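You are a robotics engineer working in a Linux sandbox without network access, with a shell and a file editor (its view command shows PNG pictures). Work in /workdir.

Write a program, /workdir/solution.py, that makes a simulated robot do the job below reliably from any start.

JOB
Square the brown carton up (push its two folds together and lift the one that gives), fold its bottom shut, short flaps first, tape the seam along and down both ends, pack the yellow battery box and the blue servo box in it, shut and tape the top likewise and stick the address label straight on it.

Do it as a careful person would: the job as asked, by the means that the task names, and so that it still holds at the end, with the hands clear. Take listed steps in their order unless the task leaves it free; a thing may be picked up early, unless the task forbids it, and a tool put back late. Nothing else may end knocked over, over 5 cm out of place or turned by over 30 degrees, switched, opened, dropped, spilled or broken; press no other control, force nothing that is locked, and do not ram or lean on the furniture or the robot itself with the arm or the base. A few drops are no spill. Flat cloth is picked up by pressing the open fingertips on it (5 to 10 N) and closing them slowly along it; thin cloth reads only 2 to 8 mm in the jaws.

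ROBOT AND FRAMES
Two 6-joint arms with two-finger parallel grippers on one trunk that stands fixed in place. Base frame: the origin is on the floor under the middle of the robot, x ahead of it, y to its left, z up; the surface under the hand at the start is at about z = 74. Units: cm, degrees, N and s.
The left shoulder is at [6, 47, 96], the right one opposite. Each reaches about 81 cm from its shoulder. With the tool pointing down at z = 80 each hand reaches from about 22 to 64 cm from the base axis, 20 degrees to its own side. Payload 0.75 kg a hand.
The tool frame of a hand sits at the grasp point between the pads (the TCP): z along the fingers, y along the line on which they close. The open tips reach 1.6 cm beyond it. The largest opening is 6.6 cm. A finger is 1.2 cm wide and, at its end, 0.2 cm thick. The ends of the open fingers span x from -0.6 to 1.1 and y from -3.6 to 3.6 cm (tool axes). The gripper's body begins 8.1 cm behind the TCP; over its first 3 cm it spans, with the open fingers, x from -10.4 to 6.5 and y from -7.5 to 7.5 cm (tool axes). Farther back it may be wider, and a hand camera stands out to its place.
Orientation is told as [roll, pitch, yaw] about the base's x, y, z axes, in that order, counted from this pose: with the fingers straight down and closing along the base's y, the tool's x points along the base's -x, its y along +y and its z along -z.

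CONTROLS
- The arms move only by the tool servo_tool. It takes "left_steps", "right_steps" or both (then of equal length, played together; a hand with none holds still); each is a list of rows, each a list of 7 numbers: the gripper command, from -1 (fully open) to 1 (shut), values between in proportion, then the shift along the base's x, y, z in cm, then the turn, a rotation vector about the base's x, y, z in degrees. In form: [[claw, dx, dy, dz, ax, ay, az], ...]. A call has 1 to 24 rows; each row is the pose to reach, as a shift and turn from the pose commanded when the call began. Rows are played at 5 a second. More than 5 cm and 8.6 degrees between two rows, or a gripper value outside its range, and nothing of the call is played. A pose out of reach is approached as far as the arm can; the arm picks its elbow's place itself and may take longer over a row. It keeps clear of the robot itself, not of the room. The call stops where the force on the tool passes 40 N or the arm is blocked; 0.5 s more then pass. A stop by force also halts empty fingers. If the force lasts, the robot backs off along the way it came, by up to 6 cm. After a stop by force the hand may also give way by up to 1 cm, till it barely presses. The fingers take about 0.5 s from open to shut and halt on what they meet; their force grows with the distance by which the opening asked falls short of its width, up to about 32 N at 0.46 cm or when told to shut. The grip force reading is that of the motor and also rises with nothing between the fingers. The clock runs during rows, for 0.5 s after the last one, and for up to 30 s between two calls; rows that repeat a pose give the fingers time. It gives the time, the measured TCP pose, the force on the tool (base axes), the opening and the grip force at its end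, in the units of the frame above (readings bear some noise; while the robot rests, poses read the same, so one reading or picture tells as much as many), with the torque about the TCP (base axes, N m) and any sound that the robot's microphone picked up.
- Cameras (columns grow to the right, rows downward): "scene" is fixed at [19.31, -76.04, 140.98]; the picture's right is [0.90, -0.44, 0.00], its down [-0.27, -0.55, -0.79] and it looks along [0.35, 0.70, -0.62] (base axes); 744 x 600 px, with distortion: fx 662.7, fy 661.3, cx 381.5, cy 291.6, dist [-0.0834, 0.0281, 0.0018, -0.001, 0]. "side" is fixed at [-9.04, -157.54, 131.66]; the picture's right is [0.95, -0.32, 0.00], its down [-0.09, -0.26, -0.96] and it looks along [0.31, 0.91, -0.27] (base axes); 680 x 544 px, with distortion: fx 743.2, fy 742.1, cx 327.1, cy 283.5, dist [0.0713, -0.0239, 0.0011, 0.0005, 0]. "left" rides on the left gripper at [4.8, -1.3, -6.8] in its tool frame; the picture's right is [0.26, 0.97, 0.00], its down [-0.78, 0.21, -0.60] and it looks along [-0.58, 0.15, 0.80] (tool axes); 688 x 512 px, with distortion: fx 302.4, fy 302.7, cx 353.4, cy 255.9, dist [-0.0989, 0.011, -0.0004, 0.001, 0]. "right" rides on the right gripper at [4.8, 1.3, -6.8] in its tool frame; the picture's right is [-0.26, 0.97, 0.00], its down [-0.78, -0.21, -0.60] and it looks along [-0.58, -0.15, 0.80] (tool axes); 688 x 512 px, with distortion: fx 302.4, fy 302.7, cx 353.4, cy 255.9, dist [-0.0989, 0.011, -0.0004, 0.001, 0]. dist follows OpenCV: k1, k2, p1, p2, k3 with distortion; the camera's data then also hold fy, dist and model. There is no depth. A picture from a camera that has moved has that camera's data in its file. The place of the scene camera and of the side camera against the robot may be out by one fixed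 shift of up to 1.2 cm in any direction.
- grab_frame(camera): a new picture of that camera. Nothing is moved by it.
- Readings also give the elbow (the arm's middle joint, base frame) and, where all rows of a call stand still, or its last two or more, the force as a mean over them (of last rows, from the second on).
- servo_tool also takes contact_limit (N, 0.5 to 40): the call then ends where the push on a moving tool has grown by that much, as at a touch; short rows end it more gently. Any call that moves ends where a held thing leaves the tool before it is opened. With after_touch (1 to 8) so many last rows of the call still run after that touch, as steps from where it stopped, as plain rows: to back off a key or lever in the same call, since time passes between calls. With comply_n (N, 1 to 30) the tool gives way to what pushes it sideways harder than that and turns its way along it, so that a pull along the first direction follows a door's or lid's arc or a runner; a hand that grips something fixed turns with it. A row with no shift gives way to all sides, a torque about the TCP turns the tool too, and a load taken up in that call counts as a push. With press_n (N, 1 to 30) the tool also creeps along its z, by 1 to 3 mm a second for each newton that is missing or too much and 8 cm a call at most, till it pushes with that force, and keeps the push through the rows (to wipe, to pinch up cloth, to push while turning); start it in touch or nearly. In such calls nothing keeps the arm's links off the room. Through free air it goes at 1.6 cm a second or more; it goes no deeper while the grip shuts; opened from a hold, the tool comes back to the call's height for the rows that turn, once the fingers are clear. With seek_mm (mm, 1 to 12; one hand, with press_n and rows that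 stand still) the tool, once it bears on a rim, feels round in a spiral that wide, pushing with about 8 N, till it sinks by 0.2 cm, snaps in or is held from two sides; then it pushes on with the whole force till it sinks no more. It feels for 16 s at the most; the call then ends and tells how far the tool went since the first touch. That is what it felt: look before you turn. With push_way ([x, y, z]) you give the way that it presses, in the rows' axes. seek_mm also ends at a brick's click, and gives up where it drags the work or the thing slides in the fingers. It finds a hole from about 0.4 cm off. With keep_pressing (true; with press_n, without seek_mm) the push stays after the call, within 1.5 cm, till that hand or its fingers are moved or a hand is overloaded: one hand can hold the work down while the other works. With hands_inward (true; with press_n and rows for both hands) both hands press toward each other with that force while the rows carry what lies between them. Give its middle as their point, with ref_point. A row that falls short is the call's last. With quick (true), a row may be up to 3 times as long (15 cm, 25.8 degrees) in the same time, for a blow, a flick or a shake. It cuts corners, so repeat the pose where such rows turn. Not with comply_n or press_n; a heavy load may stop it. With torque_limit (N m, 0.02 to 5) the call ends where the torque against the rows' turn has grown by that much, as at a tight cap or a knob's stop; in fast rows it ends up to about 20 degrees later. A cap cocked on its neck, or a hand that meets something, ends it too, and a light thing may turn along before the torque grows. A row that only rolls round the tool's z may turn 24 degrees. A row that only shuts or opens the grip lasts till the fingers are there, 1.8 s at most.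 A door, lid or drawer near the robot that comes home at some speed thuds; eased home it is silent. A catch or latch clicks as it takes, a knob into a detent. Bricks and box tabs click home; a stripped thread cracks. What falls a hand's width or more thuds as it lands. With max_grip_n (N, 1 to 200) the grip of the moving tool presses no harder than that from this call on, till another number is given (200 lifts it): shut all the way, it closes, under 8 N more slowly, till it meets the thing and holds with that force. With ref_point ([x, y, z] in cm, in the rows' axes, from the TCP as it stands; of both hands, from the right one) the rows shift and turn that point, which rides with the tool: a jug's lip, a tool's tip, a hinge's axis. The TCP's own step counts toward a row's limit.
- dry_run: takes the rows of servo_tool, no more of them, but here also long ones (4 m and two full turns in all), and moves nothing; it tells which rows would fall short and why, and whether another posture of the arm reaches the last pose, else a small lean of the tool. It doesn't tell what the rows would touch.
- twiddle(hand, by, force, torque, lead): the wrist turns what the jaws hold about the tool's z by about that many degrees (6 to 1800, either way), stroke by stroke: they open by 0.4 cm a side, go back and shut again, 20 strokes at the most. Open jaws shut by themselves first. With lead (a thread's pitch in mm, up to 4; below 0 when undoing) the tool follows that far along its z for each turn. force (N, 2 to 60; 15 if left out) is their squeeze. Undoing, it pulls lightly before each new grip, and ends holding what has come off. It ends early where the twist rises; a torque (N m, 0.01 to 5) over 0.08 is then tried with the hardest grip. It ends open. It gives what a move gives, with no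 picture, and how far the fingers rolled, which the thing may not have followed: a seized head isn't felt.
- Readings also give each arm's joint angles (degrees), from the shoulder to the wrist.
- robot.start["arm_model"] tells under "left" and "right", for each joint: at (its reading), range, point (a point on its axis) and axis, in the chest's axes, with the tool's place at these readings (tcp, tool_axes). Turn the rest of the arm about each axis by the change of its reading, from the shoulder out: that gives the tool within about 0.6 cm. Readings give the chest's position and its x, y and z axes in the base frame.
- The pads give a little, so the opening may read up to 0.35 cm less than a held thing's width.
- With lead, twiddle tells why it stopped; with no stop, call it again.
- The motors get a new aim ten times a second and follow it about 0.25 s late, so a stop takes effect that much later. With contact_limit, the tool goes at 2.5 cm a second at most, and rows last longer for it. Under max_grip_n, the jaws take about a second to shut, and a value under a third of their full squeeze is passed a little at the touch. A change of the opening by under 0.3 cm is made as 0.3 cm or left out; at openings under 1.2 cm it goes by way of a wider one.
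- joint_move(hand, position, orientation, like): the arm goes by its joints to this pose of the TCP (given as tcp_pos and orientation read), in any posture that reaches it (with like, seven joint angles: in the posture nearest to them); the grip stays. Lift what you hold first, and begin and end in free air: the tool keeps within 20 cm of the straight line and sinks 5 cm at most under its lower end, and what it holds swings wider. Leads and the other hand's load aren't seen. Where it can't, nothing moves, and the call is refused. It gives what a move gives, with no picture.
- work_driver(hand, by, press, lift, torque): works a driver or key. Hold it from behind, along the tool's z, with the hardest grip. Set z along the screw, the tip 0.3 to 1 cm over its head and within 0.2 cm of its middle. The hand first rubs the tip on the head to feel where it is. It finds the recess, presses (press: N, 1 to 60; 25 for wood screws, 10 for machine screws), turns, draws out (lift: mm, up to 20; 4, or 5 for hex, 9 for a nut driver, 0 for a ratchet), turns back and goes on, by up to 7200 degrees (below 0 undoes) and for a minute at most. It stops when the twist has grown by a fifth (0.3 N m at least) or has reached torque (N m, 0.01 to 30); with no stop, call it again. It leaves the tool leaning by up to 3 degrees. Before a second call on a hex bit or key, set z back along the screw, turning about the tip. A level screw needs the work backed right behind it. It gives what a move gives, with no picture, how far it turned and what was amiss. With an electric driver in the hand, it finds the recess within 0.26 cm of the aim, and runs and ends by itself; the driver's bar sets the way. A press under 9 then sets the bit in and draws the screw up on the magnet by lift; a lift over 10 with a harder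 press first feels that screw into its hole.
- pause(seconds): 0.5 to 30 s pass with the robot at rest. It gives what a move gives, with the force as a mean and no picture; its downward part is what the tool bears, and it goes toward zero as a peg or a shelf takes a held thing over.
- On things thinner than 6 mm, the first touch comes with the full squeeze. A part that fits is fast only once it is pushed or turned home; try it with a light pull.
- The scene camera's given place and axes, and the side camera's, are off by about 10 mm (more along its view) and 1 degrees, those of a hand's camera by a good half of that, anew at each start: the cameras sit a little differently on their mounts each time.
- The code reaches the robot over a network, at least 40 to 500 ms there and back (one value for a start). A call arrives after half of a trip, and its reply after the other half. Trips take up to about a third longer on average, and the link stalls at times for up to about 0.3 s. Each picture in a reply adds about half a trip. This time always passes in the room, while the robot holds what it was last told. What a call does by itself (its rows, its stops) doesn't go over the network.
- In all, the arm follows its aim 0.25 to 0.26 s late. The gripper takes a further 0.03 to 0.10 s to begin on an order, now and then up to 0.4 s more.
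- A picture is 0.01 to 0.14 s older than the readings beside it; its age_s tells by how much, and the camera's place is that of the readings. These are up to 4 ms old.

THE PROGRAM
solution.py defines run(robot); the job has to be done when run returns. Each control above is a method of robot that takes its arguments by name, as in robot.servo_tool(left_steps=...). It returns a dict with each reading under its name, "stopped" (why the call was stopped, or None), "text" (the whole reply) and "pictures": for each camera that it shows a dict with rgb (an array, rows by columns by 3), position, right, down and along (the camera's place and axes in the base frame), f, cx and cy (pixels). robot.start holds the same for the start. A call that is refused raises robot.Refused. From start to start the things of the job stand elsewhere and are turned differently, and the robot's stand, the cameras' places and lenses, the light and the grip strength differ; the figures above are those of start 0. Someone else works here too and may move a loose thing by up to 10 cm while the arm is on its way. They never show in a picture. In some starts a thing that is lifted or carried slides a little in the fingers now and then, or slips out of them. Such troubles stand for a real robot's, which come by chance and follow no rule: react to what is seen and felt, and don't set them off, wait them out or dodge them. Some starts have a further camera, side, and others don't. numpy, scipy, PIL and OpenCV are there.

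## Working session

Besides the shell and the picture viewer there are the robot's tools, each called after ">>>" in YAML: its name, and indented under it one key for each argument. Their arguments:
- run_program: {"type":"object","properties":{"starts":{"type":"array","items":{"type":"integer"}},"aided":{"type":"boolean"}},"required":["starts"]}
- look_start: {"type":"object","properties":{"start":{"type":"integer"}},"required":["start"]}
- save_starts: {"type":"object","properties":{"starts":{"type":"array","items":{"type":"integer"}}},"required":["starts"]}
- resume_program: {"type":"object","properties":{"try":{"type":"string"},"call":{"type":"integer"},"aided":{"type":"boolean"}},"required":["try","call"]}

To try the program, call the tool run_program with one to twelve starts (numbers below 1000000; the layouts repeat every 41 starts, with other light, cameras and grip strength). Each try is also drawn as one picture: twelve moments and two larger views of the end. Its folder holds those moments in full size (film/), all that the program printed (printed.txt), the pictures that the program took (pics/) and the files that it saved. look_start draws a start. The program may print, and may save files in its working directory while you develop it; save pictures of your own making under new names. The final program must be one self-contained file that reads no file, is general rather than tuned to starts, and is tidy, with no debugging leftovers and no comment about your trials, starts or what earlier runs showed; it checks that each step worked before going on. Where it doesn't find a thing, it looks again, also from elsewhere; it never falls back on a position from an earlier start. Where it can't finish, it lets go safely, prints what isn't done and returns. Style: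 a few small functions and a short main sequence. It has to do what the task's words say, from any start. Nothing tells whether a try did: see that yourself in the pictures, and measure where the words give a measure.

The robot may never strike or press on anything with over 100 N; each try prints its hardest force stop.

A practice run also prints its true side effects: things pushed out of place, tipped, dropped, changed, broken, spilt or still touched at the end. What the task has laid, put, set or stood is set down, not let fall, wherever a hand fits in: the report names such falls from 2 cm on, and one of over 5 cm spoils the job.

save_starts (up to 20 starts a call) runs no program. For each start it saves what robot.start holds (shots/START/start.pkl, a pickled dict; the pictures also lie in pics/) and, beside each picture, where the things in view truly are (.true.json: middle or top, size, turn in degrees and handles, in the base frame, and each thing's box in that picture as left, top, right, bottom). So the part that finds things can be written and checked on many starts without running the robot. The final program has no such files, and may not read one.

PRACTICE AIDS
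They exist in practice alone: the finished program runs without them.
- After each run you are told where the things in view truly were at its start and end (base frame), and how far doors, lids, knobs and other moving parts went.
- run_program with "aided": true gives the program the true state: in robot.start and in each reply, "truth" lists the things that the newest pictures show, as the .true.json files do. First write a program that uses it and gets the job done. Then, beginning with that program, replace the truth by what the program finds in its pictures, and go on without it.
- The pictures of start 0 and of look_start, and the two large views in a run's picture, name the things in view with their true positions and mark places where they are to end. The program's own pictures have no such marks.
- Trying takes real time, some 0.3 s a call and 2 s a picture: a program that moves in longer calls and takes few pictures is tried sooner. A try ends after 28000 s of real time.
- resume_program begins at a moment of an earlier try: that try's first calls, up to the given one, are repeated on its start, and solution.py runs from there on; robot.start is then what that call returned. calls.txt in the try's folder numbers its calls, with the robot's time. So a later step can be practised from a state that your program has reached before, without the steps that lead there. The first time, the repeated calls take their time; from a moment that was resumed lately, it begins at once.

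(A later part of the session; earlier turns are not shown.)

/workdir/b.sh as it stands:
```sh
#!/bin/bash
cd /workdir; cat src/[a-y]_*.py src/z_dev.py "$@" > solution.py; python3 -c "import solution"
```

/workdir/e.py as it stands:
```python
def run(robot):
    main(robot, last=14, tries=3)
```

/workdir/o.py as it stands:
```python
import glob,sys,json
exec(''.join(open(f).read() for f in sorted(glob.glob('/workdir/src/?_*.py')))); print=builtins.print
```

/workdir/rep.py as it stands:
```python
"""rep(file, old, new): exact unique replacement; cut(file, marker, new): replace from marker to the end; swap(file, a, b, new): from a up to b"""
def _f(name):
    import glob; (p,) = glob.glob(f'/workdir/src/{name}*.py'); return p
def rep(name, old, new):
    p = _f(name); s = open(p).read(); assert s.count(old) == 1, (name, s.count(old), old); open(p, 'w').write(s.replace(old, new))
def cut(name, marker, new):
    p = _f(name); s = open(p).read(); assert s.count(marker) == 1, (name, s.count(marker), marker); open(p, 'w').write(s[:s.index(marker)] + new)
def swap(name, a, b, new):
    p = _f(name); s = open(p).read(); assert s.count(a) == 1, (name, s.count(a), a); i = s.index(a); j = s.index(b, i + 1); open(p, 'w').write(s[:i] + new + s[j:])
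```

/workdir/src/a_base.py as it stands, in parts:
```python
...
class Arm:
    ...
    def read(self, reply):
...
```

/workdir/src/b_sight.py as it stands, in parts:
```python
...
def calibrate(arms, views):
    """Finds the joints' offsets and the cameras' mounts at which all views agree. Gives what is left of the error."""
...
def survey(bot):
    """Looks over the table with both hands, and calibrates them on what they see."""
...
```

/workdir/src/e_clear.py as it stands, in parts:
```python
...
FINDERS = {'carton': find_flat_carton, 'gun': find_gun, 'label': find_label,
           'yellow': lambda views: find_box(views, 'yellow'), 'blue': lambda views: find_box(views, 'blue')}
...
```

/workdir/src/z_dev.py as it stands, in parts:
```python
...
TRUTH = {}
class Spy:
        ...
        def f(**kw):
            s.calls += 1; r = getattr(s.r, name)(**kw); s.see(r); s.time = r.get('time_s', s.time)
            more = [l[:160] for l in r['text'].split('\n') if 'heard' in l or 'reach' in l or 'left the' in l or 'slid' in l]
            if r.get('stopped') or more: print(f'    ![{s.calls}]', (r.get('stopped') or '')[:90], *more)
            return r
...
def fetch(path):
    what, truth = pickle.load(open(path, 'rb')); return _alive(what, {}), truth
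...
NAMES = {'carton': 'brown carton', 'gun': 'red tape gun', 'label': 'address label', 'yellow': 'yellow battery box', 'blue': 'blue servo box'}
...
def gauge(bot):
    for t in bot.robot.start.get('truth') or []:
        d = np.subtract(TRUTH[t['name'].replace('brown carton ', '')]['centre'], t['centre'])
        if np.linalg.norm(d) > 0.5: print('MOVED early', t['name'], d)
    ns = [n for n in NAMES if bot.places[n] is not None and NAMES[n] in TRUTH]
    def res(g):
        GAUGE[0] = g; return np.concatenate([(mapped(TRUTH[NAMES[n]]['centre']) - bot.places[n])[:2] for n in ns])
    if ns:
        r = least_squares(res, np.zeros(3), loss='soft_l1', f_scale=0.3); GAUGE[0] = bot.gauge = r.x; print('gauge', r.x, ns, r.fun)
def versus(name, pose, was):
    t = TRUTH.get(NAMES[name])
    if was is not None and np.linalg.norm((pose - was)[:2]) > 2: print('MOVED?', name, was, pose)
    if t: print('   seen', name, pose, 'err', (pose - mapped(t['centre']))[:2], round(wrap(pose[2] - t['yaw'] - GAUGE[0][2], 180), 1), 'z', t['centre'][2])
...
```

>>> run_program:
  starts: [139,146,205,207,208,209,211,212,214,215,216,217]
  aided: true

```text
start 139: the program ran to its end; ended at 207 s after 66 calls; force stops 0; side effects: none; picture: runs/116_start139/film.png
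truly, at the start (base frame, cm): brown carton middle [49.7, -18.3, 74.2], turned -101.0 degrees; yellow battery box middle [35.3, -0.9, 75.7], turned -176.0 degrees; brown carton inside top [45.8, -17.5, 81.3], turned -101.0 degrees; blue servo box middle [35.6, 8.6, 75.4], turned -177.0 degrees; address label middle [48.7, 1.2, 81.5], turned -98.0 degrees; label feeder middle [51.2, 0.9, 77.7], turned -98.0 degrees; brown carton back bottom flap middle [39.1, -30.5, 75.1], turned to 0.0 degrees (shut 90.0, open 0.0); brown carton front bottom flap middle [41.7, -16.7, 74.2], turned to 0.0 degrees (shut 90.0, open 0.0); brown carton left bottom flap middle [42.7, -13.9, 74.8], turned to 0.0 degrees (shut 90.0, open 0.0); brown carton right bottom flap middle [39.0, -33.5, 74.4], turned to -0.0 degrees (shut 90.0, open 0.0); brown carton back wall middle [47.1, -32.0, 75.1], turned to 178.0 degrees (shut 90.0, open 0.0); brown carton left wall middle [50.3, -15.3, 74.8], turned to 2.0 degrees (shut 90.0, open 0.0); brown carton right wall middle [46.6, -35.0, 74.4], turned to 2.0 degrees (shut 90.0, open 0.0); brown carton back top flap middle [55.1, -33.5, 75.1], turned to 0.0 degrees (shut 90.0, open 0.0); brown carton left top flap middle [57.9, -16.7, 74.8], turned to 0.0 degrees (shut 90.0, open 0.0); brown carton front top flap middle [57.7, -19.8, 74.2], turned to 0.0 degrees (shut 90.0, open 0.0)
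truly, at the end (base frame, cm): brown carton middle [49.7, -18.3, 74.2], turned -101.0 degrees; yellow battery box middle [35.3, -0.9, 75.7], turned -176.0 degrees; brown carton inside top [45.8, -17.5, 81.3], turned -101.0 degrees; blue servo box middle [35.6, 8.6, 75.4], turned -177.0 degrees; address label middle [48.7, 1.2, 81.5], turned -98.0 degrees; red tape gun middle [43.5, -51.2, 76.9], turned 7.0 degrees; brown carton right bottom flap middle [39.0, -33.5, 74.4], turned to -0.0 degrees (shut 90.0, open 0.0); brown carton back bottom flap middle [39.1, -30.5, 75.1], turned to 0.0 degrees (shut 90.0, open 0.0); brown carton right wall middle [46.6, -35.0, 74.4], turned to 2.0 degrees (shut 90.0, open 0.0); brown carton back wall middle [47.1, -32.0, 75.1], turned to 178.0 degrees (shut 90.0, open 0.0); brown carton right top flap middle [54.2, -36.4, 74.4], turned to -0.0 degrees (shut 90.0, open 0.0); brown carton back top flap middle [55.1, -33.5, 75.1], turned to 0.0 degrees (shut 90.0, open 0.0)
truly, parts that move: brown carton back bottom flap turns from 90 (shut) to 0 (open) degrees: 0 at the start, 0 to 0 on the way, 0 at the end; brown carton front bottom flap turns from 90 (shut) to 0 (open) degrees: 0 at the start, 0 to 0 on the way, 0 at the end; brown carton left bottom flap turns from 90 (shut) to 0 (open) degrees: 0 at the start, 0 to 0 on the way, 0 at the end; brown carton right bottom flap turns from 90 (shut) to 0 (open) degrees: -0 at the start, -0 to -0 on the way, -0 at the end; brown carton back wall turns from 90 (shut) to 0 (open) degrees: 178 at the start, 178 to 178 on the way, 178 at the end; brown carton left wall turns from 90 (shut) to 0 (open) degrees: 2 at the start, 2 to 2 on the way, 2 at the end; brown carton right wall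 turns from 90 (shut) to 0 (open) degrees: 2 at the start, 2 to 2 on the way, 2 at the end; brown carton back top flap turns from 90 (shut) to 0 (open) degrees: 0 at the start, 0 to 0 on the way, 0 at the end

start 146: the program ran to its end; ended at 185 s after 66 calls; force stops 0; side effects: none; picture: runs/116_start146/film.png
truly, at the start (base frame, cm): brown carton middle [47.0, -20.6, 74.2], turned -91.0 degrees; yellow battery box middle [45.7, -2.1, 75.7], turned -120.0 degrees; brown carton inside top [43.1, -20.5, 81.3], turned -91.0 degrees; blue servo box middle [34.8, -3.0, 75.4], turned 21.0 degrees; address label middle [54.8, 1.8, 81.5], turned -90.0 degrees; brown carton left bottom flap middle [39.4, -17.4, 74.8], turned to 0.0 degrees (shut 90.0, open 0.0); brown carton front bottom flap middle [38.9, -20.4, 74.2], turned to 0.0 degrees (shut 90.0, open 0.0); brown carton back bottom flap middle [38.6, -34.4, 75.1], turned to 0.0 degrees (shut 90.0, open 0.0); brown carton left wall middle [47.1, -17.6, 74.8], turned to 2.0 degrees (shut 90.0, open 0.0); brown carton right bottom flap middle [38.9, -37.4, 74.4], turned to -0.0 degrees (shut 90.0, open 0.0); brown carton back wall middle [46.7, -34.6, 75.1], turned to 178.0 degrees (shut 90.0, open 0.0); label feeder middle [57.4, 1.8, 77.7], turned -90.0 degrees; brown carton right wall middle [46.6, -37.6, 74.4], turned to 2.0 degrees (shut 90.0, open 0.0); brown carton left top flap middle [54.9, -17.8, 74.8], turned to 0.0 degrees (shut 90.0, open 0.0); brown carton front top flap middle [55.2, -20.8, 74.2], turned to 0.0 degrees (shut 90.0, open 0.0); brown carton back top flap middle [54.8, -34.8, 75.1], turned to 0.0 degrees (shut 90.0, open 0.0)
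truly, at the end (base frame, cm): brown carton middle [47.0, -20.6, 74.2], turned -91.0 degrees; yellow battery box middle [45.7, -2.1, 75.7], turned -120.0 degrees; brown carton inside top [43.1, -20.5, 81.3], turned -91.0 degrees; blue servo box middle [34.8, -3.0, 75.4], turned 21.0 degrees; address label middle [54.8, 1.8, 81.5], turned -90.0 degrees; red tape gun middle [46.5, -52.6, 76.9], turned -1.0 degrees; brown carton right bottom flap middle [38.9, -37.4, 74.4], turned to -0.0 degrees (shut 90.0, open 0.0); brown carton back bottom flap middle [38.6, -34.4, 75.1], turned to 0.0 degrees (shut 90.0, open 0.0); brown carton back wall middle [46.7, -34.6, 75.1], turned to 178.0 degrees (shut 90.0, open 0.0); brown carton right top flap middle [54.4, -37.8, 74.4], turned to -0.0 degrees (shut 90.0, open 0.0); brown carton back top flap middle [54.8, -34.8, 75.1], turned to 0.0 degrees (shut 90.0, open 0.0)
truly, parts that move: brown carton left bottom flap turns from 90 (shut) to 0 (open) degrees: 0 at the start, 0 to 0 on the way, 0 at the end; brown carton front bottom flap turns from 90 (shut) to 0 (open) degrees: 0 at the start, 0 to 0 on the way, 0 at the end; brown carton back bottom flap turns from 90 (shut) to 0 (open) degrees: 0 at the start, 0 to 0 on the way, 0 at the end; brown carton left wall turns from 90 (shut) to 0 (open) degrees: 2 at the start, 2 to 2 on the way, 2 at the end; brown carton right bottom flap turns from 90 (shut) to 0 (open) degrees: -0 at the start, -0 to -0 on the way, -0 at the end; brown carton back wall turns from 90 (shut) to 0 (open) degrees: 178 at the start, 178 to 178 on the way, 178 at the end; brown carton right wall turns from 90 (shut) to 0 (open) degrees: 2 at the start, 2 to 2 on the way, 2 at the end; brown carton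 left top flap turns from 90 (shut) to 0 (open) degrees: 0 at the start, 0 to 0 on the way, 0 at the end

start 205: the program ran to its end; ended at 194 s after 65 calls; force stops 0; side effects: none; picture: runs/116_start205/film.png
truly, at the start (base frame, cm): brown carton middle [37.7, -12.9, 74.2], turned -77.0 degrees; yellow battery box middle [42.9, 8.9, 75.7], turned 88.0 degrees; brown carton inside top [33.9, -13.8, 81.3], turned -77.0 degrees; blue servo box middle [30.2, 3.8, 75.4], turned -118.0 degrees; address label middle [53.6, 7.5, 81.5], turned -87.0 degrees; brown carton back wall middle [41.0, -26.5, 75.1], turned to 178.0 degrees (shut 90.0, open 0.0); brown carton back bottom flap middle [33.0, -28.4, 75.1], turned to 0.0 degrees (shut 90.0, open 0.0); brown carton right wall middle [41.7, -29.4, 74.4], turned to 2.0 degrees (shut 90.0, open 0.0); brown carton right bottom flap middle [34.1, -31.2, 74.4], turned to -0.0 degrees (shut 90.0, open 0.0); brown carton back top flap middle [48.9, -24.6, 75.1], turned to 0.0 degrees (shut 90.0, open 0.0); brown carton front bottom flap middle [29.8, -14.7, 74.2], turned to 0.0 degrees (shut 90.0, open 0.0); brown carton right top flap middle [49.2, -27.7, 74.4], turned to -0.0 degrees (shut 90.0, open 0.0); brown carton left wall middle [37.1, -9.9, 74.8], turned to 2.0 degrees (shut 90.0, open 0.0); brown carton left bottom flap middle [29.5, -11.7, 74.8], turned to 0.0 degrees (shut 90.0, open 0.0); brown carton front top flap middle [45.7, -11.0, 74.2], turned to 0.0 degrees (shut 90.0, open 0.0); brown carton left top flap middle [44.6, -8.2, 74.8], turned to 0.0 degrees (shut 90.0, open 0.0)
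truly, at the end (base frame, cm): brown carton middle [37.7, -12.9, 74.2], turned -77.0 degrees; yellow battery box middle [42.9, 8.9, 75.7], turned 88.0 degrees; brown carton inside top [33.9, -13.8, 81.3], turned -77.0 degrees; blue servo box middle [30.2, 3.8, 75.4], turned -118.0 degrees; address label middle [53.6, 7.5, 81.5], turned -87.0 degrees; red tape gun middle [41.2, -46.8, 76.9], turned 2.0 degrees; brown carton right bottom flap middle [34.1, -31.2, 74.4], turned to -0.0 degrees (shut 90.0, open 0.0); brown carton back bottom flap middle [33.0, -28.4, 75.1], turned to 0.0 degrees (shut 90.0, open 0.0); brown carton right wall middle [41.7, -29.4, 74.4], turned to 2.0 degrees (shut 90.0, open 0.0); brown carton back wall middle [41.0, -26.5, 75.1], turned to 178.0 degrees (shut 90.0, open 0.0)
truly, parts that move: brown carton back wall turns from 90 (shut) to 0 (open) degrees: 178 at the start, 178 to 178 on the way, 178 at the end; brown carton back bottom flap turns from 90 (shut) to 0 (open) degrees: 0 at the start, 0 to 0 on the way, 0 at the end; brown carton right wall turns from 90 (shut) to 0 (open) degrees: 2 at the start, 2 to 2 on the way, 2 at the end; brown carton right bottom flap turns from 90 (shut) to 0 (open) degrees: -0 at the start, -0 to -0 on the way, -0 at the end; brown carton back top flap turns from 90 (shut) to 0 (open) degrees: 0 at the start, 0 to 0 on the way, 0 at the end; brown carton front bottom flap turns from 90 (shut) to 0 (open) degrees: 0 at the start, 0 to 0 on the way, 0 at the end; brown carton right top flap turns from 90 (shut) to 0 (open) degrees: -0 at the start, -0 to -0 on the way, -0 at the end; brown carton left wall turns from 90 (shut) to 0 (open) degrees: 2 at the start, 2 to 2 on the way, 2 at the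 end

start 207: the program ran to its end; ended at 202 s after 67 calls; force stops 0; side effects: none; picture: runs/116_start207/film.png
truly, at the start (base frame, cm): brown carton middle [41.2, -9.3, 74.2], turned -98.0 degrees; yellow battery box middle [40.4, 17.5, 75.7], turned -170.0 degrees; brown carton inside top [37.3, -8.7, 81.3], turned -98.0 degrees; blue servo box middle [28.7, 10.3, 75.4], turned -108.0 degrees; address label middle [56.1, 13.8, 81.5], turned -99.0 degrees; brown carton left bottom flap middle [34.0, -5.2, 74.8], turned to 0.0 degrees (shut 90.0, open 0.0); brown carton front bottom flap middle [33.2, -8.2, 74.2], turned to 0.0 degrees (shut 90.0, open 0.0); brown carton back bottom flap middle [31.3, -22.0, 75.1], turned to 0.0 degrees (shut 90.0, open 0.0); brown carton left wall middle [41.7, -6.3, 74.8], turned to 2.0 degrees (shut 90.0, open 0.0); brown carton right bottom flap middle [31.2, -25.0, 74.4], turned to -0.0 degrees (shut 90.0, open 0.0); brown carton back wall middle [39.3, -23.1, 75.1], turned to 178.0 degrees (shut 90.0, open 0.0); label feeder middle [58.7, 13.4, 77.7], turned -99.0 degrees; brown carton right wall middle [38.9, -26.1, 74.4], turned to 2.0 degrees (shut 90.0, open 0.0); brown carton left top flap middle [49.3, -7.4, 74.8], turned to 0.0 degrees (shut 90.0, open 0.0); brown carton front top flap middle [49.3, -10.4, 74.2], turned to 0.0 degrees (shut 90.0, open 0.0); brown carton back top flap middle [47.4, -24.3, 75.1], turned to 0.0 degrees (shut 90.0, open 0.0)
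truly, at the end (base frame, cm): brown carton middle [41.2, -9.3, 74.2], turned -98.0 degrees; yellow battery box middle [40.4, 17.5, 75.7], turned -170.0 degrees; brown carton inside top [37.3, -8.7, 81.3], turned -98.0 degrees; blue servo box middle [28.7, 10.3, 75.4], turned -108.0 degrees; address label middle [56.1, 13.8, 81.5], turned -99.0 degrees; red tape gun middle [45.4, -43.2, 76.9], turned 5.0 degrees; brown carton right bottom flap middle [31.2, -25.0, 74.4], turned to -0.0 degrees (shut 90.0, open 0.0); brown carton right wall middle [38.9, -26.1, 74.4], turned to 2.0 degrees (shut 90.0, open 0.0); brown carton right top flap middle [46.6, -27.2, 74.4], turned to -0.0 degrees (shut 90.0, open 0.0); brown carton back bottom flap middle [31.3, -22.0, 75.1], turned to 0.0 degrees (shut 90.0, open 0.0); brown carton back wall middle [39.3, -23.1, 75.1], turned to 178.0 degrees (shut 90.0, open 0.0)
truly, parts that move: brown carton left bottom flap turns from 90 (shut) to 0 (open) degrees: 0 at the start, 0 to 0 on the way, 0 at the end; brown carton front bottom flap turns from 90 (shut) to 0 (open) degrees: 0 at the start, 0 to 0 on the way, 0 at the end; brown carton back bottom flap turns from 90 (shut) to 0 (open) degrees: 0 at the start, 0 to 0 on the way, 0 at the end; brown carton left wall turns from 90 (shut) to 0 (open) degrees: 2 at the start, 2 to 2 on the way, 2 at the end; brown carton right bottom flap turns from 90 (shut) to 0 (open) degrees: -0 at the start, -0 to -0 on the way, -0 at the end; brown carton back wall turns from 90 (shut) to 0 (open) degrees: 178 at the start, 178 to 178 on the way, 178 at the end; brown carton right wall turns from 90 (shut) to 0 (open) degrees: 2 at the start, 2 to 2 on the way, 2 at the end; brown carton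 left top flap turns from 90 (shut) to 0 (open) degrees: 0 at the start, 0 to 0 on the way, 0 at the end

start 208: the program ran to its end; ended at 200 s after 66 calls; force stops 0; side effects: none; picture: runs/116_start208/film.png
truly, at the start (base frame, cm): brown carton middle [42.7, -8.4, 74.2], turned -84.0 degrees; yellow battery box middle [39.6, 16.1, 75.7], turned 85.0 degrees; brown carton inside top [38.7, -8.9, 81.3], turned -84.0 degrees; blue servo box middle [29.7, 15.0, 75.4], turned 36.0 degrees; address label middle [56.8, 14.2, 81.5], turned -89.0 degrees; brown carton left bottom flap middle [34.6, -6.3, 74.8], turned to 0.0 degrees (shut 90.0, open 0.0); brown carton left wall middle [42.3, -5.5, 74.8], turned to 2.0 degrees (shut 90.0, open 0.0); brown carton front bottom flap middle [34.6, -9.4, 74.2], turned to 0.0 degrees (shut 90.0, open 0.0); brown carton left top flap middle [50.0, -4.6, 74.8], turned to 0.0 degrees (shut 90.0, open 0.0); label feeder middle [59.4, 14.3, 77.7], turned -89.0 degrees; brown carton back bottom flap middle [36.2, -23.3, 75.1], turned to 0.0 degrees (shut 90.0, open 0.0); brown carton front top flap middle [50.8, -7.5, 74.2], turned to 0.0 degrees (shut 90.0, open 0.0); brown carton right bottom flap middle [36.9, -26.2, 74.4], turned to -0.0 degrees (shut 90.0, open 0.0); brown carton back wall middle [44.2, -22.3, 75.1], turned to 178.0 degrees (shut 90.0, open 0.0); brown carton right wall middle [44.6, -25.4, 74.4], turned to 2.0 degrees (shut 90.0, open 0.0); brown carton back top flap middle [52.3, -21.4, 75.1], turned to 0.0 degrees (shut 90.0, open 0.0)
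truly, at the end (base frame, cm): brown carton middle [42.7, -8.4, 74.2], turned -84.0 degrees; yellow battery box middle [39.6, 16.1, 75.7], turned 85.0 degrees; brown carton inside top [38.7, -8.9, 81.3], turned -84.0 degrees; blue servo box middle [29.7, 15.0, 75.4], turned 36.0 degrees; address label middle [56.8, 14.2, 81.5], turned -89.0 degrees; red tape gun middle [42.3, -42.0, 76.9], turned -3.0 degrees; brown carton right bottom flap middle [36.9, -26.2, 74.4], turned to -0.0 degrees (shut 90.0, open 0.0); brown carton back bottom flap middle [36.2, -23.3, 75.1], turned to 0.0 degrees (shut 90.0, open 0.0); brown carton right wall middle [44.6, -25.4, 74.4], turned to 2.0 degrees (shut 90.0, open 0.0)
truly, parts that move: brown carton left bottom flap turns from 90 (shut) to 0 (open) degrees: 0 at the start, 0 to 0 on the way, 0 at the end; brown carton left wall turns from 90 (shut) to 0 (open) degrees: 2 at the start, 2 to 2 on the way, 2 at the end; brown carton front bottom flap turns from 90 (shut) to 0 (open) degrees: 0 at the start, 0 to 0 on the way, 0 at the end; brown carton left top flap turns from 90 (shut) to 0 (open) degrees: 0 at the start, 0 to 0 on the way, 0 at the end; brown carton back bottom flap turns from 90 (shut) to 0 (open) degrees: 0 at the start, 0 to 0 on the way, 0 at the end; brown carton front top flap turns from 90 (shut) to 0 (open) degrees: 0 at the start, 0 to 0 on the way, 0 at the end; brown carton right bottom flap turns from 90 (shut) to 0 (open) degrees: -0 at the start, -0 to -0 on the way, -0 at the end; brown carton back wall turns from 90 (shut) to 0 (open) degrees: 178 at the start, 178 to 178 on the way, 178 at the end

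start 209: the program ran to its end; ended at 198 s after 66 calls; force stops 0; side effects: none; picture: runs/116_start209/film.png
truly, at the start (base frame, cm): brown carton middle [43.7, -8.9, 74.2], turned -113.0 degrees; yellow battery box middle [39.3, 13.7, 75.7], turned -6.0 degrees; brown carton inside top [40.1, -7.3, 81.3], turned -113.0 degrees; blue servo box middle [28.8, 7.0, 75.4], turned -92.0 degrees; address label middle [53.8, 13.1, 81.5], turned -98.0 degrees; brown carton back bottom flap middle [30.7, -18.5, 75.1], turned to 0.0 degrees (shut 90.0, open 0.0); brown carton front bottom flap middle [36.2, -5.6, 74.2], turned to 0.0 degrees (shut 90.0, open 0.0); brown carton back wall middle [38.1, -21.7, 75.1], turned to 178.0 degrees (shut 90.0, open 0.0); brown carton left bottom flap middle [37.8, -3.0, 74.8], turned to 0.0 degrees (shut 90.0, open 0.0); brown carton right bottom flap middle [29.8, -21.4, 74.4], turned to -0.0 degrees (shut 90.0, open 0.0); brown carton left wall middle [44.9, -6.1, 74.8], turned to 2.0 degrees (shut 90.0, open 0.0); brown carton right wall middle [36.9, -24.5, 74.4], turned to 2.0 degrees (shut 90.0, open 0.0); brown carton back top flap middle [45.6, -24.9, 75.1], turned to 0.0 degrees (shut 90.0, open 0.0); brown carton front top flap middle [51.2, -12.1, 74.2], turned to 0.0 degrees (shut 90.0, open 0.0); brown carton left top flap middle [52.0, -9.2, 74.8], turned to 0.0 degrees (shut 90.0, open 0.0); brown carton right top flap middle [44.0, -27.5, 74.4], turned to -0.0 degrees (shut 90.0, open 0.0)
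truly, at the end (base frame, cm): brown carton middle [43.7, -8.9, 74.2], turned -113.0 degrees; yellow battery box middle [39.3, 13.7, 75.7], turned -6.0 degrees; brown carton inside top [40.1, -7.3, 81.3], turned -113.0 degrees; blue servo box middle [28.8, 7.0, 75.4], turned -92.0 degrees; address label middle [53.8, 13.1, 81.5], turned -98.0 degrees; red tape gun middle [40.3, -42.2, 76.9], turned 10.0 degrees; brown carton right top flap middle [44.0, -27.5, 74.4], turned to -0.0 degrees (shut 90.0, open 0.0); brown carton right wall middle [36.9, -24.5, 74.4], turned to 2.0 degrees (shut 90.0, open 0.0); brown carton back top flap middle [45.6, -24.9, 75.1], turned to 0.0 degrees (shut 90.0, open 0.0)
truly, parts that move: brown carton back bottom flap turns from 90 (shut) to 0 (open) degrees: 0 at the start, 0 to 0 on the way, 0 at the end; brown carton front bottom flap turns from 90 (shut) to 0 (open) degrees: 0 at the start, 0 to 0 on the way, 0 at the end; brown carton back wall turns from 90 (shut) to 0 (open) degrees: 178 at the start, 178 to 178 on the way, 178 at the end; brown carton left bottom flap turns from 90 (shut) to 0 (open) degrees: 0 at the start, 0 to 0 on the way, 0 at the end; brown carton right bottom flap turns from 90 (shut) to 0 (open) degrees: -0 at the start, -0 to -0 on the way, -0 at the end; brown carton left wall turns from 90 (shut) to 0 (open) degrees: 2 at the start, 2 to 2 on the way, 2 at the end; brown carton right wall turns from 90 (shut) to 0 (open) degrees: 2 at the start, 2 to 2 on the way, 2 at the end; brown carton back top flap turns from 90 (shut) to 0 (open) degrees: 0 at the start, 0 to 0 on the way, 0 at the end

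start 211: the program ran to its end; ended at 194 s after 66 calls; force stops 0; side effects: none; picture: runs/116_start211/film.png
truly, at the start (base frame, cm): brown carton middle [46.0, -5.1, 74.2], turned -105.0 degrees; yellow battery box middle [43.5, 16.2, 75.7], turned -68.0 degrees; brown carton inside top [42.2, -4.1, 81.3], turned -105.0 degrees; blue servo box middle [33.5, 17.5, 75.4], turned 0.0 degrees; address label middle [53.2, 17.7, 81.5], turned -88.0 degrees; brown carton back bottom flap middle [34.5, -16.5, 75.1], turned to 0.0 degrees (shut 90.0, open 0.0); brown carton right bottom flap middle [34.0, -19.5, 74.4], turned to -0.0 degrees (shut 90.0, open 0.0); brown carton back wall middle [42.3, -18.6, 75.1], turned to 178.0 degrees (shut 90.0, open 0.0); brown carton front bottom flap middle [38.2, -3.0, 74.2], turned to 0.0 degrees (shut 90.0, open 0.0); brown carton right wall middle [41.5, -21.6, 74.4], turned to 2.0 degrees (shut 90.0, open 0.0); brown carton left bottom flap middle [39.3, -0.2, 74.8], turned to 0.0 degrees (shut 90.0, open 0.0); brown carton left wall middle [46.8, -2.2, 74.8], turned to 2.0 degrees (shut 90.0, open 0.0); brown carton back top flap middle [50.2, -20.8, 75.1], turned to 0.0 degrees (shut 90.0, open 0.0); brown carton right top flap middle [49.0, -23.6, 74.4], turned to -0.0 degrees (shut 90.0, open 0.0); brown carton front top flap middle [53.8, -7.3, 74.2], turned to 0.0 degrees (shut 90.0, open 0.0); brown carton left top flap middle [54.3, -4.3, 74.8], turned to 0.0 degrees (shut 90.0, open 0.0)
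truly, at the end (base frame, cm): brown carton middle [46.0, -5.1, 74.2], turned -105.0 degrees; yellow battery box middle [43.5, 16.2, 75.7], turned -68.0 degrees; brown carton inside top [42.2, -4.1, 81.3], turned -105.0 degrees; blue servo box middle [33.5, 17.5, 75.4], turned 0.0 degrees; address label middle [53.2, 17.7, 81.5], turned -88.0 degrees; red tape gun middle [47.6, -37.6, 76.9], turned 6.0 degrees
truly, parts that move: brown carton back bottom flap turns from 90 (shut) to 0 (open) degrees: 0 at the start, 0 to 0 on the way, 0 at the end; brown carton right bottom flap turns from 90 (shut) to 0 (open) degrees: -0 at the start, -0 to -0 on the way, -0 at the end; brown carton back wall turns from 90 (shut) to 0 (open) degrees: 178 at the start, 178 to 178 on the way, 178 at the end; brown carton front bottom flap turns from 90 (shut) to 0 (open) degrees: 0 at the start, 0 to 0 on the way, 0 at the end; brown carton right wall turns from 90 (shut) to 0 (open) degrees: 2 at the start, 2 to 2 on the way, 2 at the end; brown carton left bottom flap turns from 90 (shut) to 0 (open) degrees: 0 at the start, 0 to 0 on the way, 0 at the end; brown carton left wall turns from 90 (shut) to 0 (open) degrees: 2 at the start, 2 to 2 on the way, 2 at the end; brown carton back top flap turns from 90 (shut) to 0 (open) degrees: 0 at the start, 0 to 0 on the way, 0 at the end

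start 212: the program ran to its end; ended at 197 s after 67 calls; force stops 0; side effects: none; picture: runs/116_start212/film.png
truly, at the start (base frame, cm): brown carton middle [37.3, -9.8, 74.2], turned -95.0 degrees; yellow battery box middle [46.1, 11.9, 75.7], turned -40.0 degrees; brown carton inside top [33.3, -9.5, 81.3], turned -95.0 degrees; blue servo box middle [33.7, 9.5, 75.4], turned 92.0 degrees; address label middle [57.6, 6.7, 81.5], turned -86.0 degrees; brown carton left bottom flap middle [29.8, -6.2, 74.8], turned to 0.0 degrees (shut 90.0, open 0.0); brown carton left wall middle [37.5, -6.8, 74.8], turned to 2.0 degrees (shut 90.0, open 0.0); brown carton front bottom flap middle [29.2, -9.2, 74.2], turned to 0.0 degrees (shut 90.0, open 0.0); brown carton back bottom flap middle [28.0, -23.1, 75.1], turned to 0.0 degrees (shut 90.0, open 0.0); brown carton left top flap middle [45.3, -7.5, 74.8], turned to 0.0 degrees (shut 90.0, open 0.0); brown carton back wall middle [36.1, -23.8, 75.1], turned to 178.0 degrees (shut 90.0, open 0.0); brown carton right bottom flap middle [28.2, -26.1, 74.4], turned to -0.0 degrees (shut 90.0, open 0.0); label feeder middle [60.2, 6.9, 77.7], turned -86.0 degrees; brown carton front top flap middle [45.4, -10.5, 74.2], turned to 0.0 degrees (shut 90.0, open 0.0); brown carton right wall middle [35.9, -26.8, 74.4], turned to 2.0 degrees (shut 90.0, open 0.0); brown carton back top flap middle [44.2, -24.4, 75.1], turned to 0.0 degrees (shut 90.0, open 0.0)
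truly, at the end (base frame, cm): brown carton middle [37.3, -9.8, 74.2], turned -95.0 degrees; yellow battery box middle [46.1, 11.9, 75.7], turned -40.0 degrees; brown carton inside top [33.3, -9.5, 81.3], turned -95.0 degrees; blue servo box middle [33.7, 9.5, 75.4], turned 92.0 degrees; address label middle [57.6, 6.7, 81.5], turned -86.0 degrees; red tape gun middle [45.0, -46.2, 76.9], turned 12.0 degrees; brown carton right wall middle [35.9, -26.8, 74.4], turned to 2.0 degrees (shut 90.0, open 0.0); brown carton right bottom flap middle [28.2, -26.1, 74.4], turned to -0.0 degrees (shut 90.0, open 0.0); brown carton right top flap middle [43.6, -27.4, 74.4], turned to -0.0 degrees (shut 90.0, open 0.0); brown carton back wall middle [36.1, -23.8, 75.1], turned to 178.0 degrees (shut 90.0, open 0.0); brown carton back bottom flap middle [28.0, -23.1, 75.1], turned to 0.0 degrees (shut 90.0, open 0.0); brown carton back top flap middle [44.2, -24.4, 75.1], turned to 0.0 degrees (shut 90.0, open 0.0)
truly, parts that move: brown carton left bottom flap turns from 90 (shut) to 0 (open) degrees: 0 at the start, 0 to 0 on the way, 0 at the end; brown carton left wall turns from 90 (shut) to 0 (open) degrees: 2 at the start, 2 to 2 on the way, 2 at the end; brown carton front bottom flap turns from 90 (shut) to 0 (open) degrees: 0 at the start, 0 to 0 on the way, 0 at the end; brown carton back bottom flap turns from 90 (shut) to 0 (open) degrees: 0 at the start, 0 to 0 on the way, 0 at the end; brown carton left top flap turns from 90 (shut) to 0 (open) degrees: 0 at the start, 0 to 0 on the way, 0 at the end; brown carton back wall turns from 90 (shut) to 0 (open) degrees: 178 at the start, 178 to 178 on the way, 178 at the end; brown carton right bottom flap turns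 from 90 (shut) to 0 (open) degrees: -0 at the start, -0 to -0 on the way, -0 at the end; brown carton front top flap turns from 90 (shut) to 0 (open) degrees: 0 at the start, 0 to 0 on the way, 0 at the end

start 214: the program ran to its end; ended at 192 s after 66 calls; force stops 0; side effects: none; picture: runs/116_start214/film.png
truly, at the start (base frame, cm): yellow battery box middle [41.2, 6.6, 75.7], turned -98.0 degrees; brown carton inside top [42.7, -11.6, 81.3], turned -117.0 degrees; blue servo box middle [33.1, 8.1, 75.4], turned 82.0 degrees; address label middle [56.3, 8.3, 81.5], turned -94.0 degrees; brown carton back wall middle [39.9, -25.9, 75.1], turned to 178.0 degrees (shut 90.0, open 0.0); brown carton back bottom flap middle [32.7, -22.2, 75.1], turned to 0.0 degrees (shut 90.0, open 0.0); brown carton right wall middle [38.5, -28.6, 74.4], turned to 2.0 degrees (shut 90.0, open 0.0); brown carton right bottom flap middle [31.6, -25.1, 74.4], turned to -0.0 degrees (shut 90.0, open 0.0); brown carton back top flap middle [47.2, -29.6, 75.1], turned to 0.0 degrees (shut 90.0, open 0.0); brown carton right top flap middle [45.5, -32.1, 74.4], turned to -0.0 degrees (shut 90.0, open 0.0); brown carton front bottom flap middle [39.0, -9.7, 74.2], turned to 0.0 degrees (shut 90.0, open 0.0); brown carton left wall middle [47.6, -10.7, 74.8], turned to 2.0 degrees (shut 90.0, open 0.0); brown carton left bottom flap middle [40.7, -7.2, 74.8], turned to 0.0 degrees (shut 90.0, open 0.0); brown carton front top flap middle [53.5, -17.1, 74.2], turned to 0.0 degrees (shut 90.0, open 0.0); brown carton left top flap middle [54.5, -14.2, 74.8], turned to 0.0 degrees (shut 90.0, open 0.0); red tape gun middle [45.8, -45.6, 76.9], turned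 -3.0 degrees
truly, at the end (base frame, cm): brown carton middle [46.2, -13.4, 74.2], turned -117.0 degrees; yellow battery box middle [41.2, 6.6, 75.7], turned -98.0 degrees; brown carton inside top [42.7, -11.6, 81.3], turned -117.0 degrees; blue servo box middle [33.1, 8.1, 75.4], turned 82.0 degrees; address label middle [56.3, 8.3, 81.5], turned -94.0 degrees; red tape gun middle [45.8, -45.6, 76.9], turned -3.0 degrees; brown carton right top flap middle [45.5, -32.1, 74.4], turned to -0.0 degrees (shut 90.0, open 0.0); brown carton right wall middle [38.5, -28.6, 74.4], turned to 2.0 degrees (shut 90.0, open 0.0); brown carton right bottom flap middle [31.6, -25.1, 74.4], turned to -0.0 degrees (shut 90.0, open 0.0); brown carton back top flap middle [47.2, -29.6, 75.1], turned to 0.0 degrees (shut 90.0, open 0.0); brown carton back wall middle [39.9, -25.9, 75.1], turned to 178.0 degrees (shut 90.0, open 0.0); brown carton back bottom flap middle [32.7, -22.2, 75.1], turned to 0.0 degrees (shut 90.0, open 0.0)
truly, parts that move: brown carton back wall turns from 90 (shut) to 0 (open) degrees: 178 at the start, 178 to 178 on the way, 178 at the end; brown carton back bottom flap turns from 90 (shut) to 0 (open) degrees: 0 at the start, 0 to 0 on the way, 0 at the end; brown carton right wall turns from 90 (shut) to 0 (open) degrees: 2 at the start, 2 to 2 on the way, 2 at the end; brown carton right bottom flap turns from 90 (shut) to 0 (open) degrees: -0 at the start, -0 to -0 on the way, -0 at the end; brown carton back top flap turns from 90 (shut) to 0 (open) degrees: 0 at the start, 0 to 0 on the way, 0 at the end; brown carton right top flap turns from 90 (shut) to 0 (open) degrees: -0 at the start, -0 to -0 on the way, -0 at the end; brown carton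 front bottom flap turns from 90 (shut) to 0 (open) degrees: 0 at the start, 0 to 0 on the way, 0 at the end; brown carton left wall turns from 90 (shut) to 0 (open) degrees: 2 at the start, 2 to 2 on the way, 2 at the end

start 215: the program ran to its end; ended at 202 s after 66 calls; force stops 0; side effects: none; picture: runs/116_start215/film.png
truly, at the start (base frame, cm): brown carton middle [43.1, -15.2, 74.2], turned -101.0 degrees; yellow battery box middle [39.0, 7.5, 75.7], turned -87.0 degrees; brown carton inside top [39.2, -14.4, 81.3], turned -101.0 degrees; blue servo box middle [30.0, 1.9, 75.4], turned 33.0 degrees; address label middle [53.0, 8.0, 81.5], turned -90.0 degrees; label feeder middle [55.6, 8.0, 77.7], turned -90.0 degrees; brown carton back bottom flap middle [32.5, -27.4, 75.1], turned to 0.0 degrees (shut 90.0, open 0.0); brown carton back wall middle [40.5, -28.9, 75.1], turned to 178.0 degrees (shut 90.0, open 0.0); brown carton right bottom flap middle [32.3, -30.4, 74.4], turned to -0.0 degrees (shut 90.0, open 0.0); brown carton left bottom flap middle [36.0, -10.8, 74.8], turned to 0.0 degrees (shut 90.0, open 0.0); brown carton right wall middle [39.9, -31.9, 74.4], turned to 2.0 degrees (shut 90.0, open 0.0); brown carton front bottom flap middle [35.1, -13.6, 74.2], turned to 0.0 degrees (shut 90.0, open 0.0); brown carton left wall middle [43.6, -12.2, 74.8], turned to 2.0 degrees (shut 90.0, open 0.0); brown carton back top flap middle [48.5, -30.4, 75.1], turned to 0.0 degrees (shut 90.0, open 0.0); brown carton right top flap middle [47.5, -33.3, 74.4], turned to -0.0 degrees (shut 90.0, open 0.0); brown carton left top flap middle [51.2, -13.6, 74.8], turned to 0.0 degrees (shut 90.0, open 0.0)
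truly, at the end (base frame, cm): brown carton middle [43.1, -15.2, 74.2], turned -101.0 degrees; yellow battery box middle [39.0, 7.5, 75.7], turned -87.0 degrees; brown carton inside top [39.2, -14.4, 81.3], turned -101.0 degrees; blue servo box middle [30.0, 1.9, 75.4], turned 33.0 degrees; address label middle [53.0, 8.0, 81.5], turned -90.0 degrees; red tape gun middle [42.4, -49.1, 76.9], turned 2.0 degrees; brown carton right bottom flap middle [32.3, -30.4, 74.4], turned to -0.0 degrees (shut 90.0, open 0.0); brown carton right wall middle [39.9, -31.9, 74.4], turned to 2.0 degrees (shut 90.0, open 0.0); brown carton back bottom flap middle [32.5, -27.4, 75.1], turned to 0.0 degrees (shut 90.0, open 0.0); brown carton back wall middle [40.5, -28.9, 75.1], turned to 178.0 degrees (shut 90.0, open 0.0); brown carton right top flap middle [47.5, -33.3, 74.4], turned to -0.0 degrees (shut 90.0, open 0.0); brown carton back top flap middle [48.5, -30.4, 75.1], turned to 0.0 degrees (shut 90.0, open 0.0)
truly, parts that move: brown carton back bottom flap turns from 90 (shut) to 0 (open) degrees: 0 at the start, 0 to 0 on the way, 0 at the end; brown carton back wall turns from 90 (shut) to 0 (open) degrees: 178 at the start, 178 to 178 on the way, 178 at the end; brown carton right bottom flap turns from 90 (shut) to 0 (open) degrees: -0 at the start, -0 to -0 on the way, -0 at the end; brown carton left bottom flap turns from 90 (shut) to 0 (open) degrees: 0 at the start, 0 to 0 on the way, 0 at the end; brown carton right wall turns from 90 (shut) to 0 (open) degrees: 2 at the start, 2 to 2 on the way, 2 at the end; brown carton front bottom flap turns from 90 (shut) to 0 (open) degrees: 0 at the start, 0 to 0 on the way, 0 at the end; brown carton left wall turns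 from 90 (shut) to 0 (open) degrees: 2 at the start, 2 to 2 on the way, 2 at the end; brown carton back top flap turns from 90 (shut) to 0 (open) degrees: 0 at the start, 0 to 0 on the way, 0 at the end

start 216: the program ran to its end; ended at 185 s after 66 calls; force stops 0; side effects: none; picture: runs/116_start216/film.png
truly, at the start (base frame, cm): brown carton middle [37.4, -12.0, 74.2], turned -93.0 degrees; yellow battery box middle [48.5, 8.2, 75.7], turned -40.0 degrees; brown carton inside top [33.4, -11.8, 81.3], turned -93.0 degrees; blue servo box middle [35.8, 4.8, 75.4], turned 81.0 degrees; address label middle [63.4, 8.4, 81.5], turned -90.0 degrees; brown carton back wall middle [36.6, -26.0, 75.1], turned to 178.0 degrees (shut 90.0, open 0.0); brown carton back bottom flap middle [28.5, -25.6, 75.1], turned to 0.0 degrees (shut 90.0, open 0.0); brown carton right wall middle [36.5, -29.0, 74.4], turned to 2.0 degrees (shut 90.0, open 0.0); brown carton back top flap middle [44.8, -26.5, 75.1], turned to 0.0 degrees (shut 90.0, open 0.0); brown carton right bottom flap middle [28.8, -28.6, 74.4], turned to -0.0 degrees (shut 90.0, open 0.0); brown carton left wall middle [37.6, -9.0, 74.8], turned to 2.0 degrees (shut 90.0, open 0.0); brown carton right top flap middle [44.2, -29.4, 74.4], turned to -0.0 degrees (shut 90.0, open 0.0); brown carton front bottom flap middle [29.3, -11.6, 74.2], turned to 0.0 degrees (shut 90.0, open 0.0); brown carton left bottom flap middle [29.8, -8.6, 74.8], turned to 0.0 degrees (shut 90.0, open 0.0); brown carton front top flap middle [45.5, -12.5, 74.2], turned to 0.0 degrees (shut 90.0, open 0.0); brown carton left top flap middle [45.3, -9.5, 74.8], turned to 0.0 degrees (shut 90.0, open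 0.0)
truly, at the end (base frame, cm): brown carton middle [37.4, -12.0, 74.2], turned -93.0 degrees; yellow battery box middle [48.5, 8.2, 75.7], turned -40.0 degrees; brown carton inside top [33.4, -11.8, 81.3], turned -93.0 degrees; blue servo box middle [35.8, 4.8, 75.4], turned 81.0 degrees; address label middle [63.4, 8.4, 81.5], turned -90.0 degrees; red tape gun middle [45.7, -44.4, 76.9], turned 10.0 degrees; brown carton right bottom flap middle [28.8, -28.6, 74.4], turned to -0.0 degrees (shut 90.0, open 0.0); brown carton right wall middle [36.5, -29.0, 74.4], turned to 2.0 degrees (shut 90.0, open 0.0); brown carton back bottom flap middle [28.5, -25.6, 75.1], turned to 0.0 degrees (shut 90.0, open 0.0); brown carton back wall middle [36.6, -26.0, 75.1], turned to 178.0 degrees (shut 90.0, open 0.0); brown carton right top flap middle [44.2, -29.4, 74.4], turned to -0.0 degrees (shut 90.0, open 0.0); brown carton back top flap middle [44.8, -26.5, 75.1], turned to 0.0 degrees (shut 90.0, open 0.0)
truly, parts that move: brown carton back wall turns from 90 (shut) to 0 (open) degrees: 178 at the start, 178 to 178 on the way, 178 at the end; brown carton back bottom flap turns from 90 (shut) to 0 (open) degrees: 0 at the start, 0 to 0 on the way, 0 at the end; brown carton right wall turns from 90 (shut) to 0 (open) degrees: 2 at the start, 2 to 2 on the way, 2 at the end; brown carton back top flap turns from 90 (shut) to 0 (open) degrees: 0 at the start, 0 to 0 on the way, 0 at the end; brown carton right bottom flap turns from 90 (shut) to 0 (open) degrees: -0 at the start, -0 to -0 on the way, -0 at the end; brown carton left wall turns from 90 (shut) to 0 (open) degrees: 2 at the start, 2 to 2 on the way, 2 at the end; brown carton right top flap turns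 from 90 (shut) to 0 (open) degrees: -0 at the start, -0 to -0 on the way, -0 at the end; brown carton front bottom flap turns from 90 (shut) to 0 (open) degrees: 0 at the start, 0 to 0 on the way, 0 at the end

start 217: the program ran to its end; ended at 190 s after 66 calls; force stops 0; side effects: none; picture: runs/116_start217/film.png
truly, at the start (base frame, cm): brown carton middle [39.8, -10.0, 74.2], turned -77.0 degrees; yellow battery box middle [43.2, 8.4, 75.7], turned 25.0 degrees; brown carton inside top [36.0, -10.9, 81.3], turned -77.0 degrees; blue servo box middle [31.4, 6.8, 75.4], turned 131.0 degrees; address label middle [54.6, 12.9, 81.5], turned -86.0 degrees; brown carton left bottom flap middle [31.6, -8.8, 74.8], turned to 0.0 degrees (shut 90.0, open 0.0); brown carton front bottom flap middle [31.9, -11.8, 74.2], turned to 0.0 degrees (shut 90.0, open 0.0); brown carton left wall middle [39.1, -7.0, 74.8], turned to 2.0 degrees (shut 90.0, open 0.0); brown carton back bottom flap middle [35.1, -25.4, 75.1], turned to 0.0 degrees (shut 90.0, open 0.0); brown carton back wall middle [43.0, -23.6, 75.1], turned to 178.0 degrees (shut 90.0, open 0.0); brown carton left top flap middle [46.7, -5.3, 74.8], turned to 0.0 degrees (shut 90.0, open 0.0); brown carton right bottom flap middle [36.1, -28.3, 74.4], turned to -0.0 degrees (shut 90.0, open 0.0); brown carton front top flap middle [47.7, -8.1, 74.2], turned to 0.0 degrees (shut 90.0, open 0.0); brown carton right wall middle [43.7, -26.5, 74.4], turned to 2.0 degrees (shut 90.0, open 0.0); brown carton back top flap middle [50.9, -21.7, 75.1], turned to 0.0 degrees (shut 90.0, open 0.0); brown carton right top flap middle [51.2, -24.8, 74.4], turned to -0.0 degrees (shut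 90.0, open 0.0)
truly, at the end (base frame, cm): brown carton middle [39.8, -10.0, 74.2], turned -77.0 degrees; yellow battery box middle [43.2, 8.4, 75.7], turned 25.0 degrees; brown carton inside top [36.0, -10.9, 81.3], turned -77.0 degrees; blue servo box middle [31.4, 6.8, 75.4], turned 131.0 degrees; address label middle [54.6, 12.9, 81.5], turned -86.0 degrees; red tape gun middle [42.9, -42.4, 76.9], turned -1.0 degrees; brown carton right bottom flap middle [36.1, -28.3, 74.4], turned to -0.0 degrees (shut 90.0, open 0.0); brown carton back bottom flap middle [35.1, -25.4, 75.1], turned to 0.0 degrees (shut 90.0, open 0.0); brown carton right wall middle [43.7, -26.5, 74.4], turned to 2.0 degrees (shut 90.0, open 0.0)
truly, parts that move: brown carton left bottom flap turns from 90 (shut) to 0 (open) degrees: 0 at the start, 0 to 0 on the way, 0 at the end; brown carton front bottom flap turns from 90 (shut) to 0 (open) degrees: 0 at the start, 0 to 0 on the way, 0 at the end; brown carton left wall turns from 90 (shut) to 0 (open) degrees: 2 at the start, 2 to 2 on the way, 2 at the end; brown carton back bottom flap turns from 90 (shut) to 0 (open) degrees: 0 at the start, 0 to 0 on the way, 0 at the end; brown carton back wall turns from 90 (shut) to 0 (open) degrees: 178 at the start, 178 to 178 on the way, 178 at the end; brown carton left top flap turns from 90 (shut) to 0 (open) degrees: 0 at the start, 0 to 0 on the way, 0 at the end; brown carton right bottom flap turns from 90 (shut) to 0 (open) degrees: -0 at the start, -0 to -0 on the way, -0 at the end; brown carton front top flap turns from 90 (shut) to 0 (open) degrees: 0 at the start, 0 to 0 on the way, 0 at the end
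```

```bash
cd /workdir && tail -12 runs/116_start139/log.txt | cut -c1-160
```

```text
           ~~~~~~~^^^^^^^^^^^^^^^^^^^^^^^^^
  File "solution.py", line 1942, in attempt
    step(bot)
    ~~~~^^^^^
  File "solution.py", line 863, in take_stock
    gauge(bot)  #DEV
    ~~~~~^^^^^
  File "solution.py", line 2022, in gauge
    d = np.subtract(TRUTH[t['name'].replace('brown carton ', '')]['centre'], t['centre'])
                    ~~~~~~~~~~~~~~~~~~~~~~~~~~~~~~~~~~~~~~~~~~~~~^^^^^^^^^^
KeyError: 'centre'
```

```bash
cd /workdir && cat > /tmp/ed.py <<'EOF'
exec(open('/workdir/rep.py').read())
rep('z_', "    for t in bot.robot.start.get('truth') or []:\n", "    for t in [t for t in bot.robot.start.get('truth') or [] if t['name'] in NAMES.values()]:\n")
EOF
python3 /tmp/ed.py && ./b.sh e.py && cat > /tmp/t.py <<'EOF'
exec(open('/workdir/o.py').read())
import pickle
views, T = fetch(glob.glob('/workdir/runs/116_start139/*survey.pk')[0]); TRUTH.update(T)
class B: pass
b = B(); b.robot = B(); b.robot.start = dict(truth=[dict(t, name=t['name']) for t in T.values()])
calibrate(sorted({id(v.arm): v.arm for v in views}.values(), key=lambda a: a.side), views)
b.places = {n: f(views) for n, f in FINDERS.items()}
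gauge(b); versus('label', b.places['label'], b.places['label'] + 3); versus('label', b.places['label'], None)
EOF
cd /tmp && python3 /tmp/t.py 2>&1 | tail -8 | cut -c1-200; cd /workdir
```

```text
   fits [ 44.78 -50.46   8.23] 1.07 [1.07 1.07]
   fits [ 49.     1.92 -97.21] 1.26 [1.26 1.26 1.26 1.26 1.26 1.26 1.26 1.26 1.26 1.26]
   fits [35.67 -0.44  5.36] 1.42 [1.42 0.82 1.42 1.42]
   fits [35.82  9.06  4.14] 1.34 [1.34 1.34]
gauge [ 0.31 -0.12  1.01] ['carton', 'gun', 'label', 'yellow', 'blue'] [ 0.28  0.   -0.07 -0.09 -0.02  0.01 -0.05  0.04 -0.07  0.04]
MOVED? label [ 52.     4.92 -94.21] [ 49.     1.92 -97.21]
   seen label [ 49.     1.92 -97.21] err [ 0.02 -0.01] -0.2 z 81.5
   seen label [ 49.     1.92 -97.21] err [ 0.02 -0.01] -0.2 z 81.5
```

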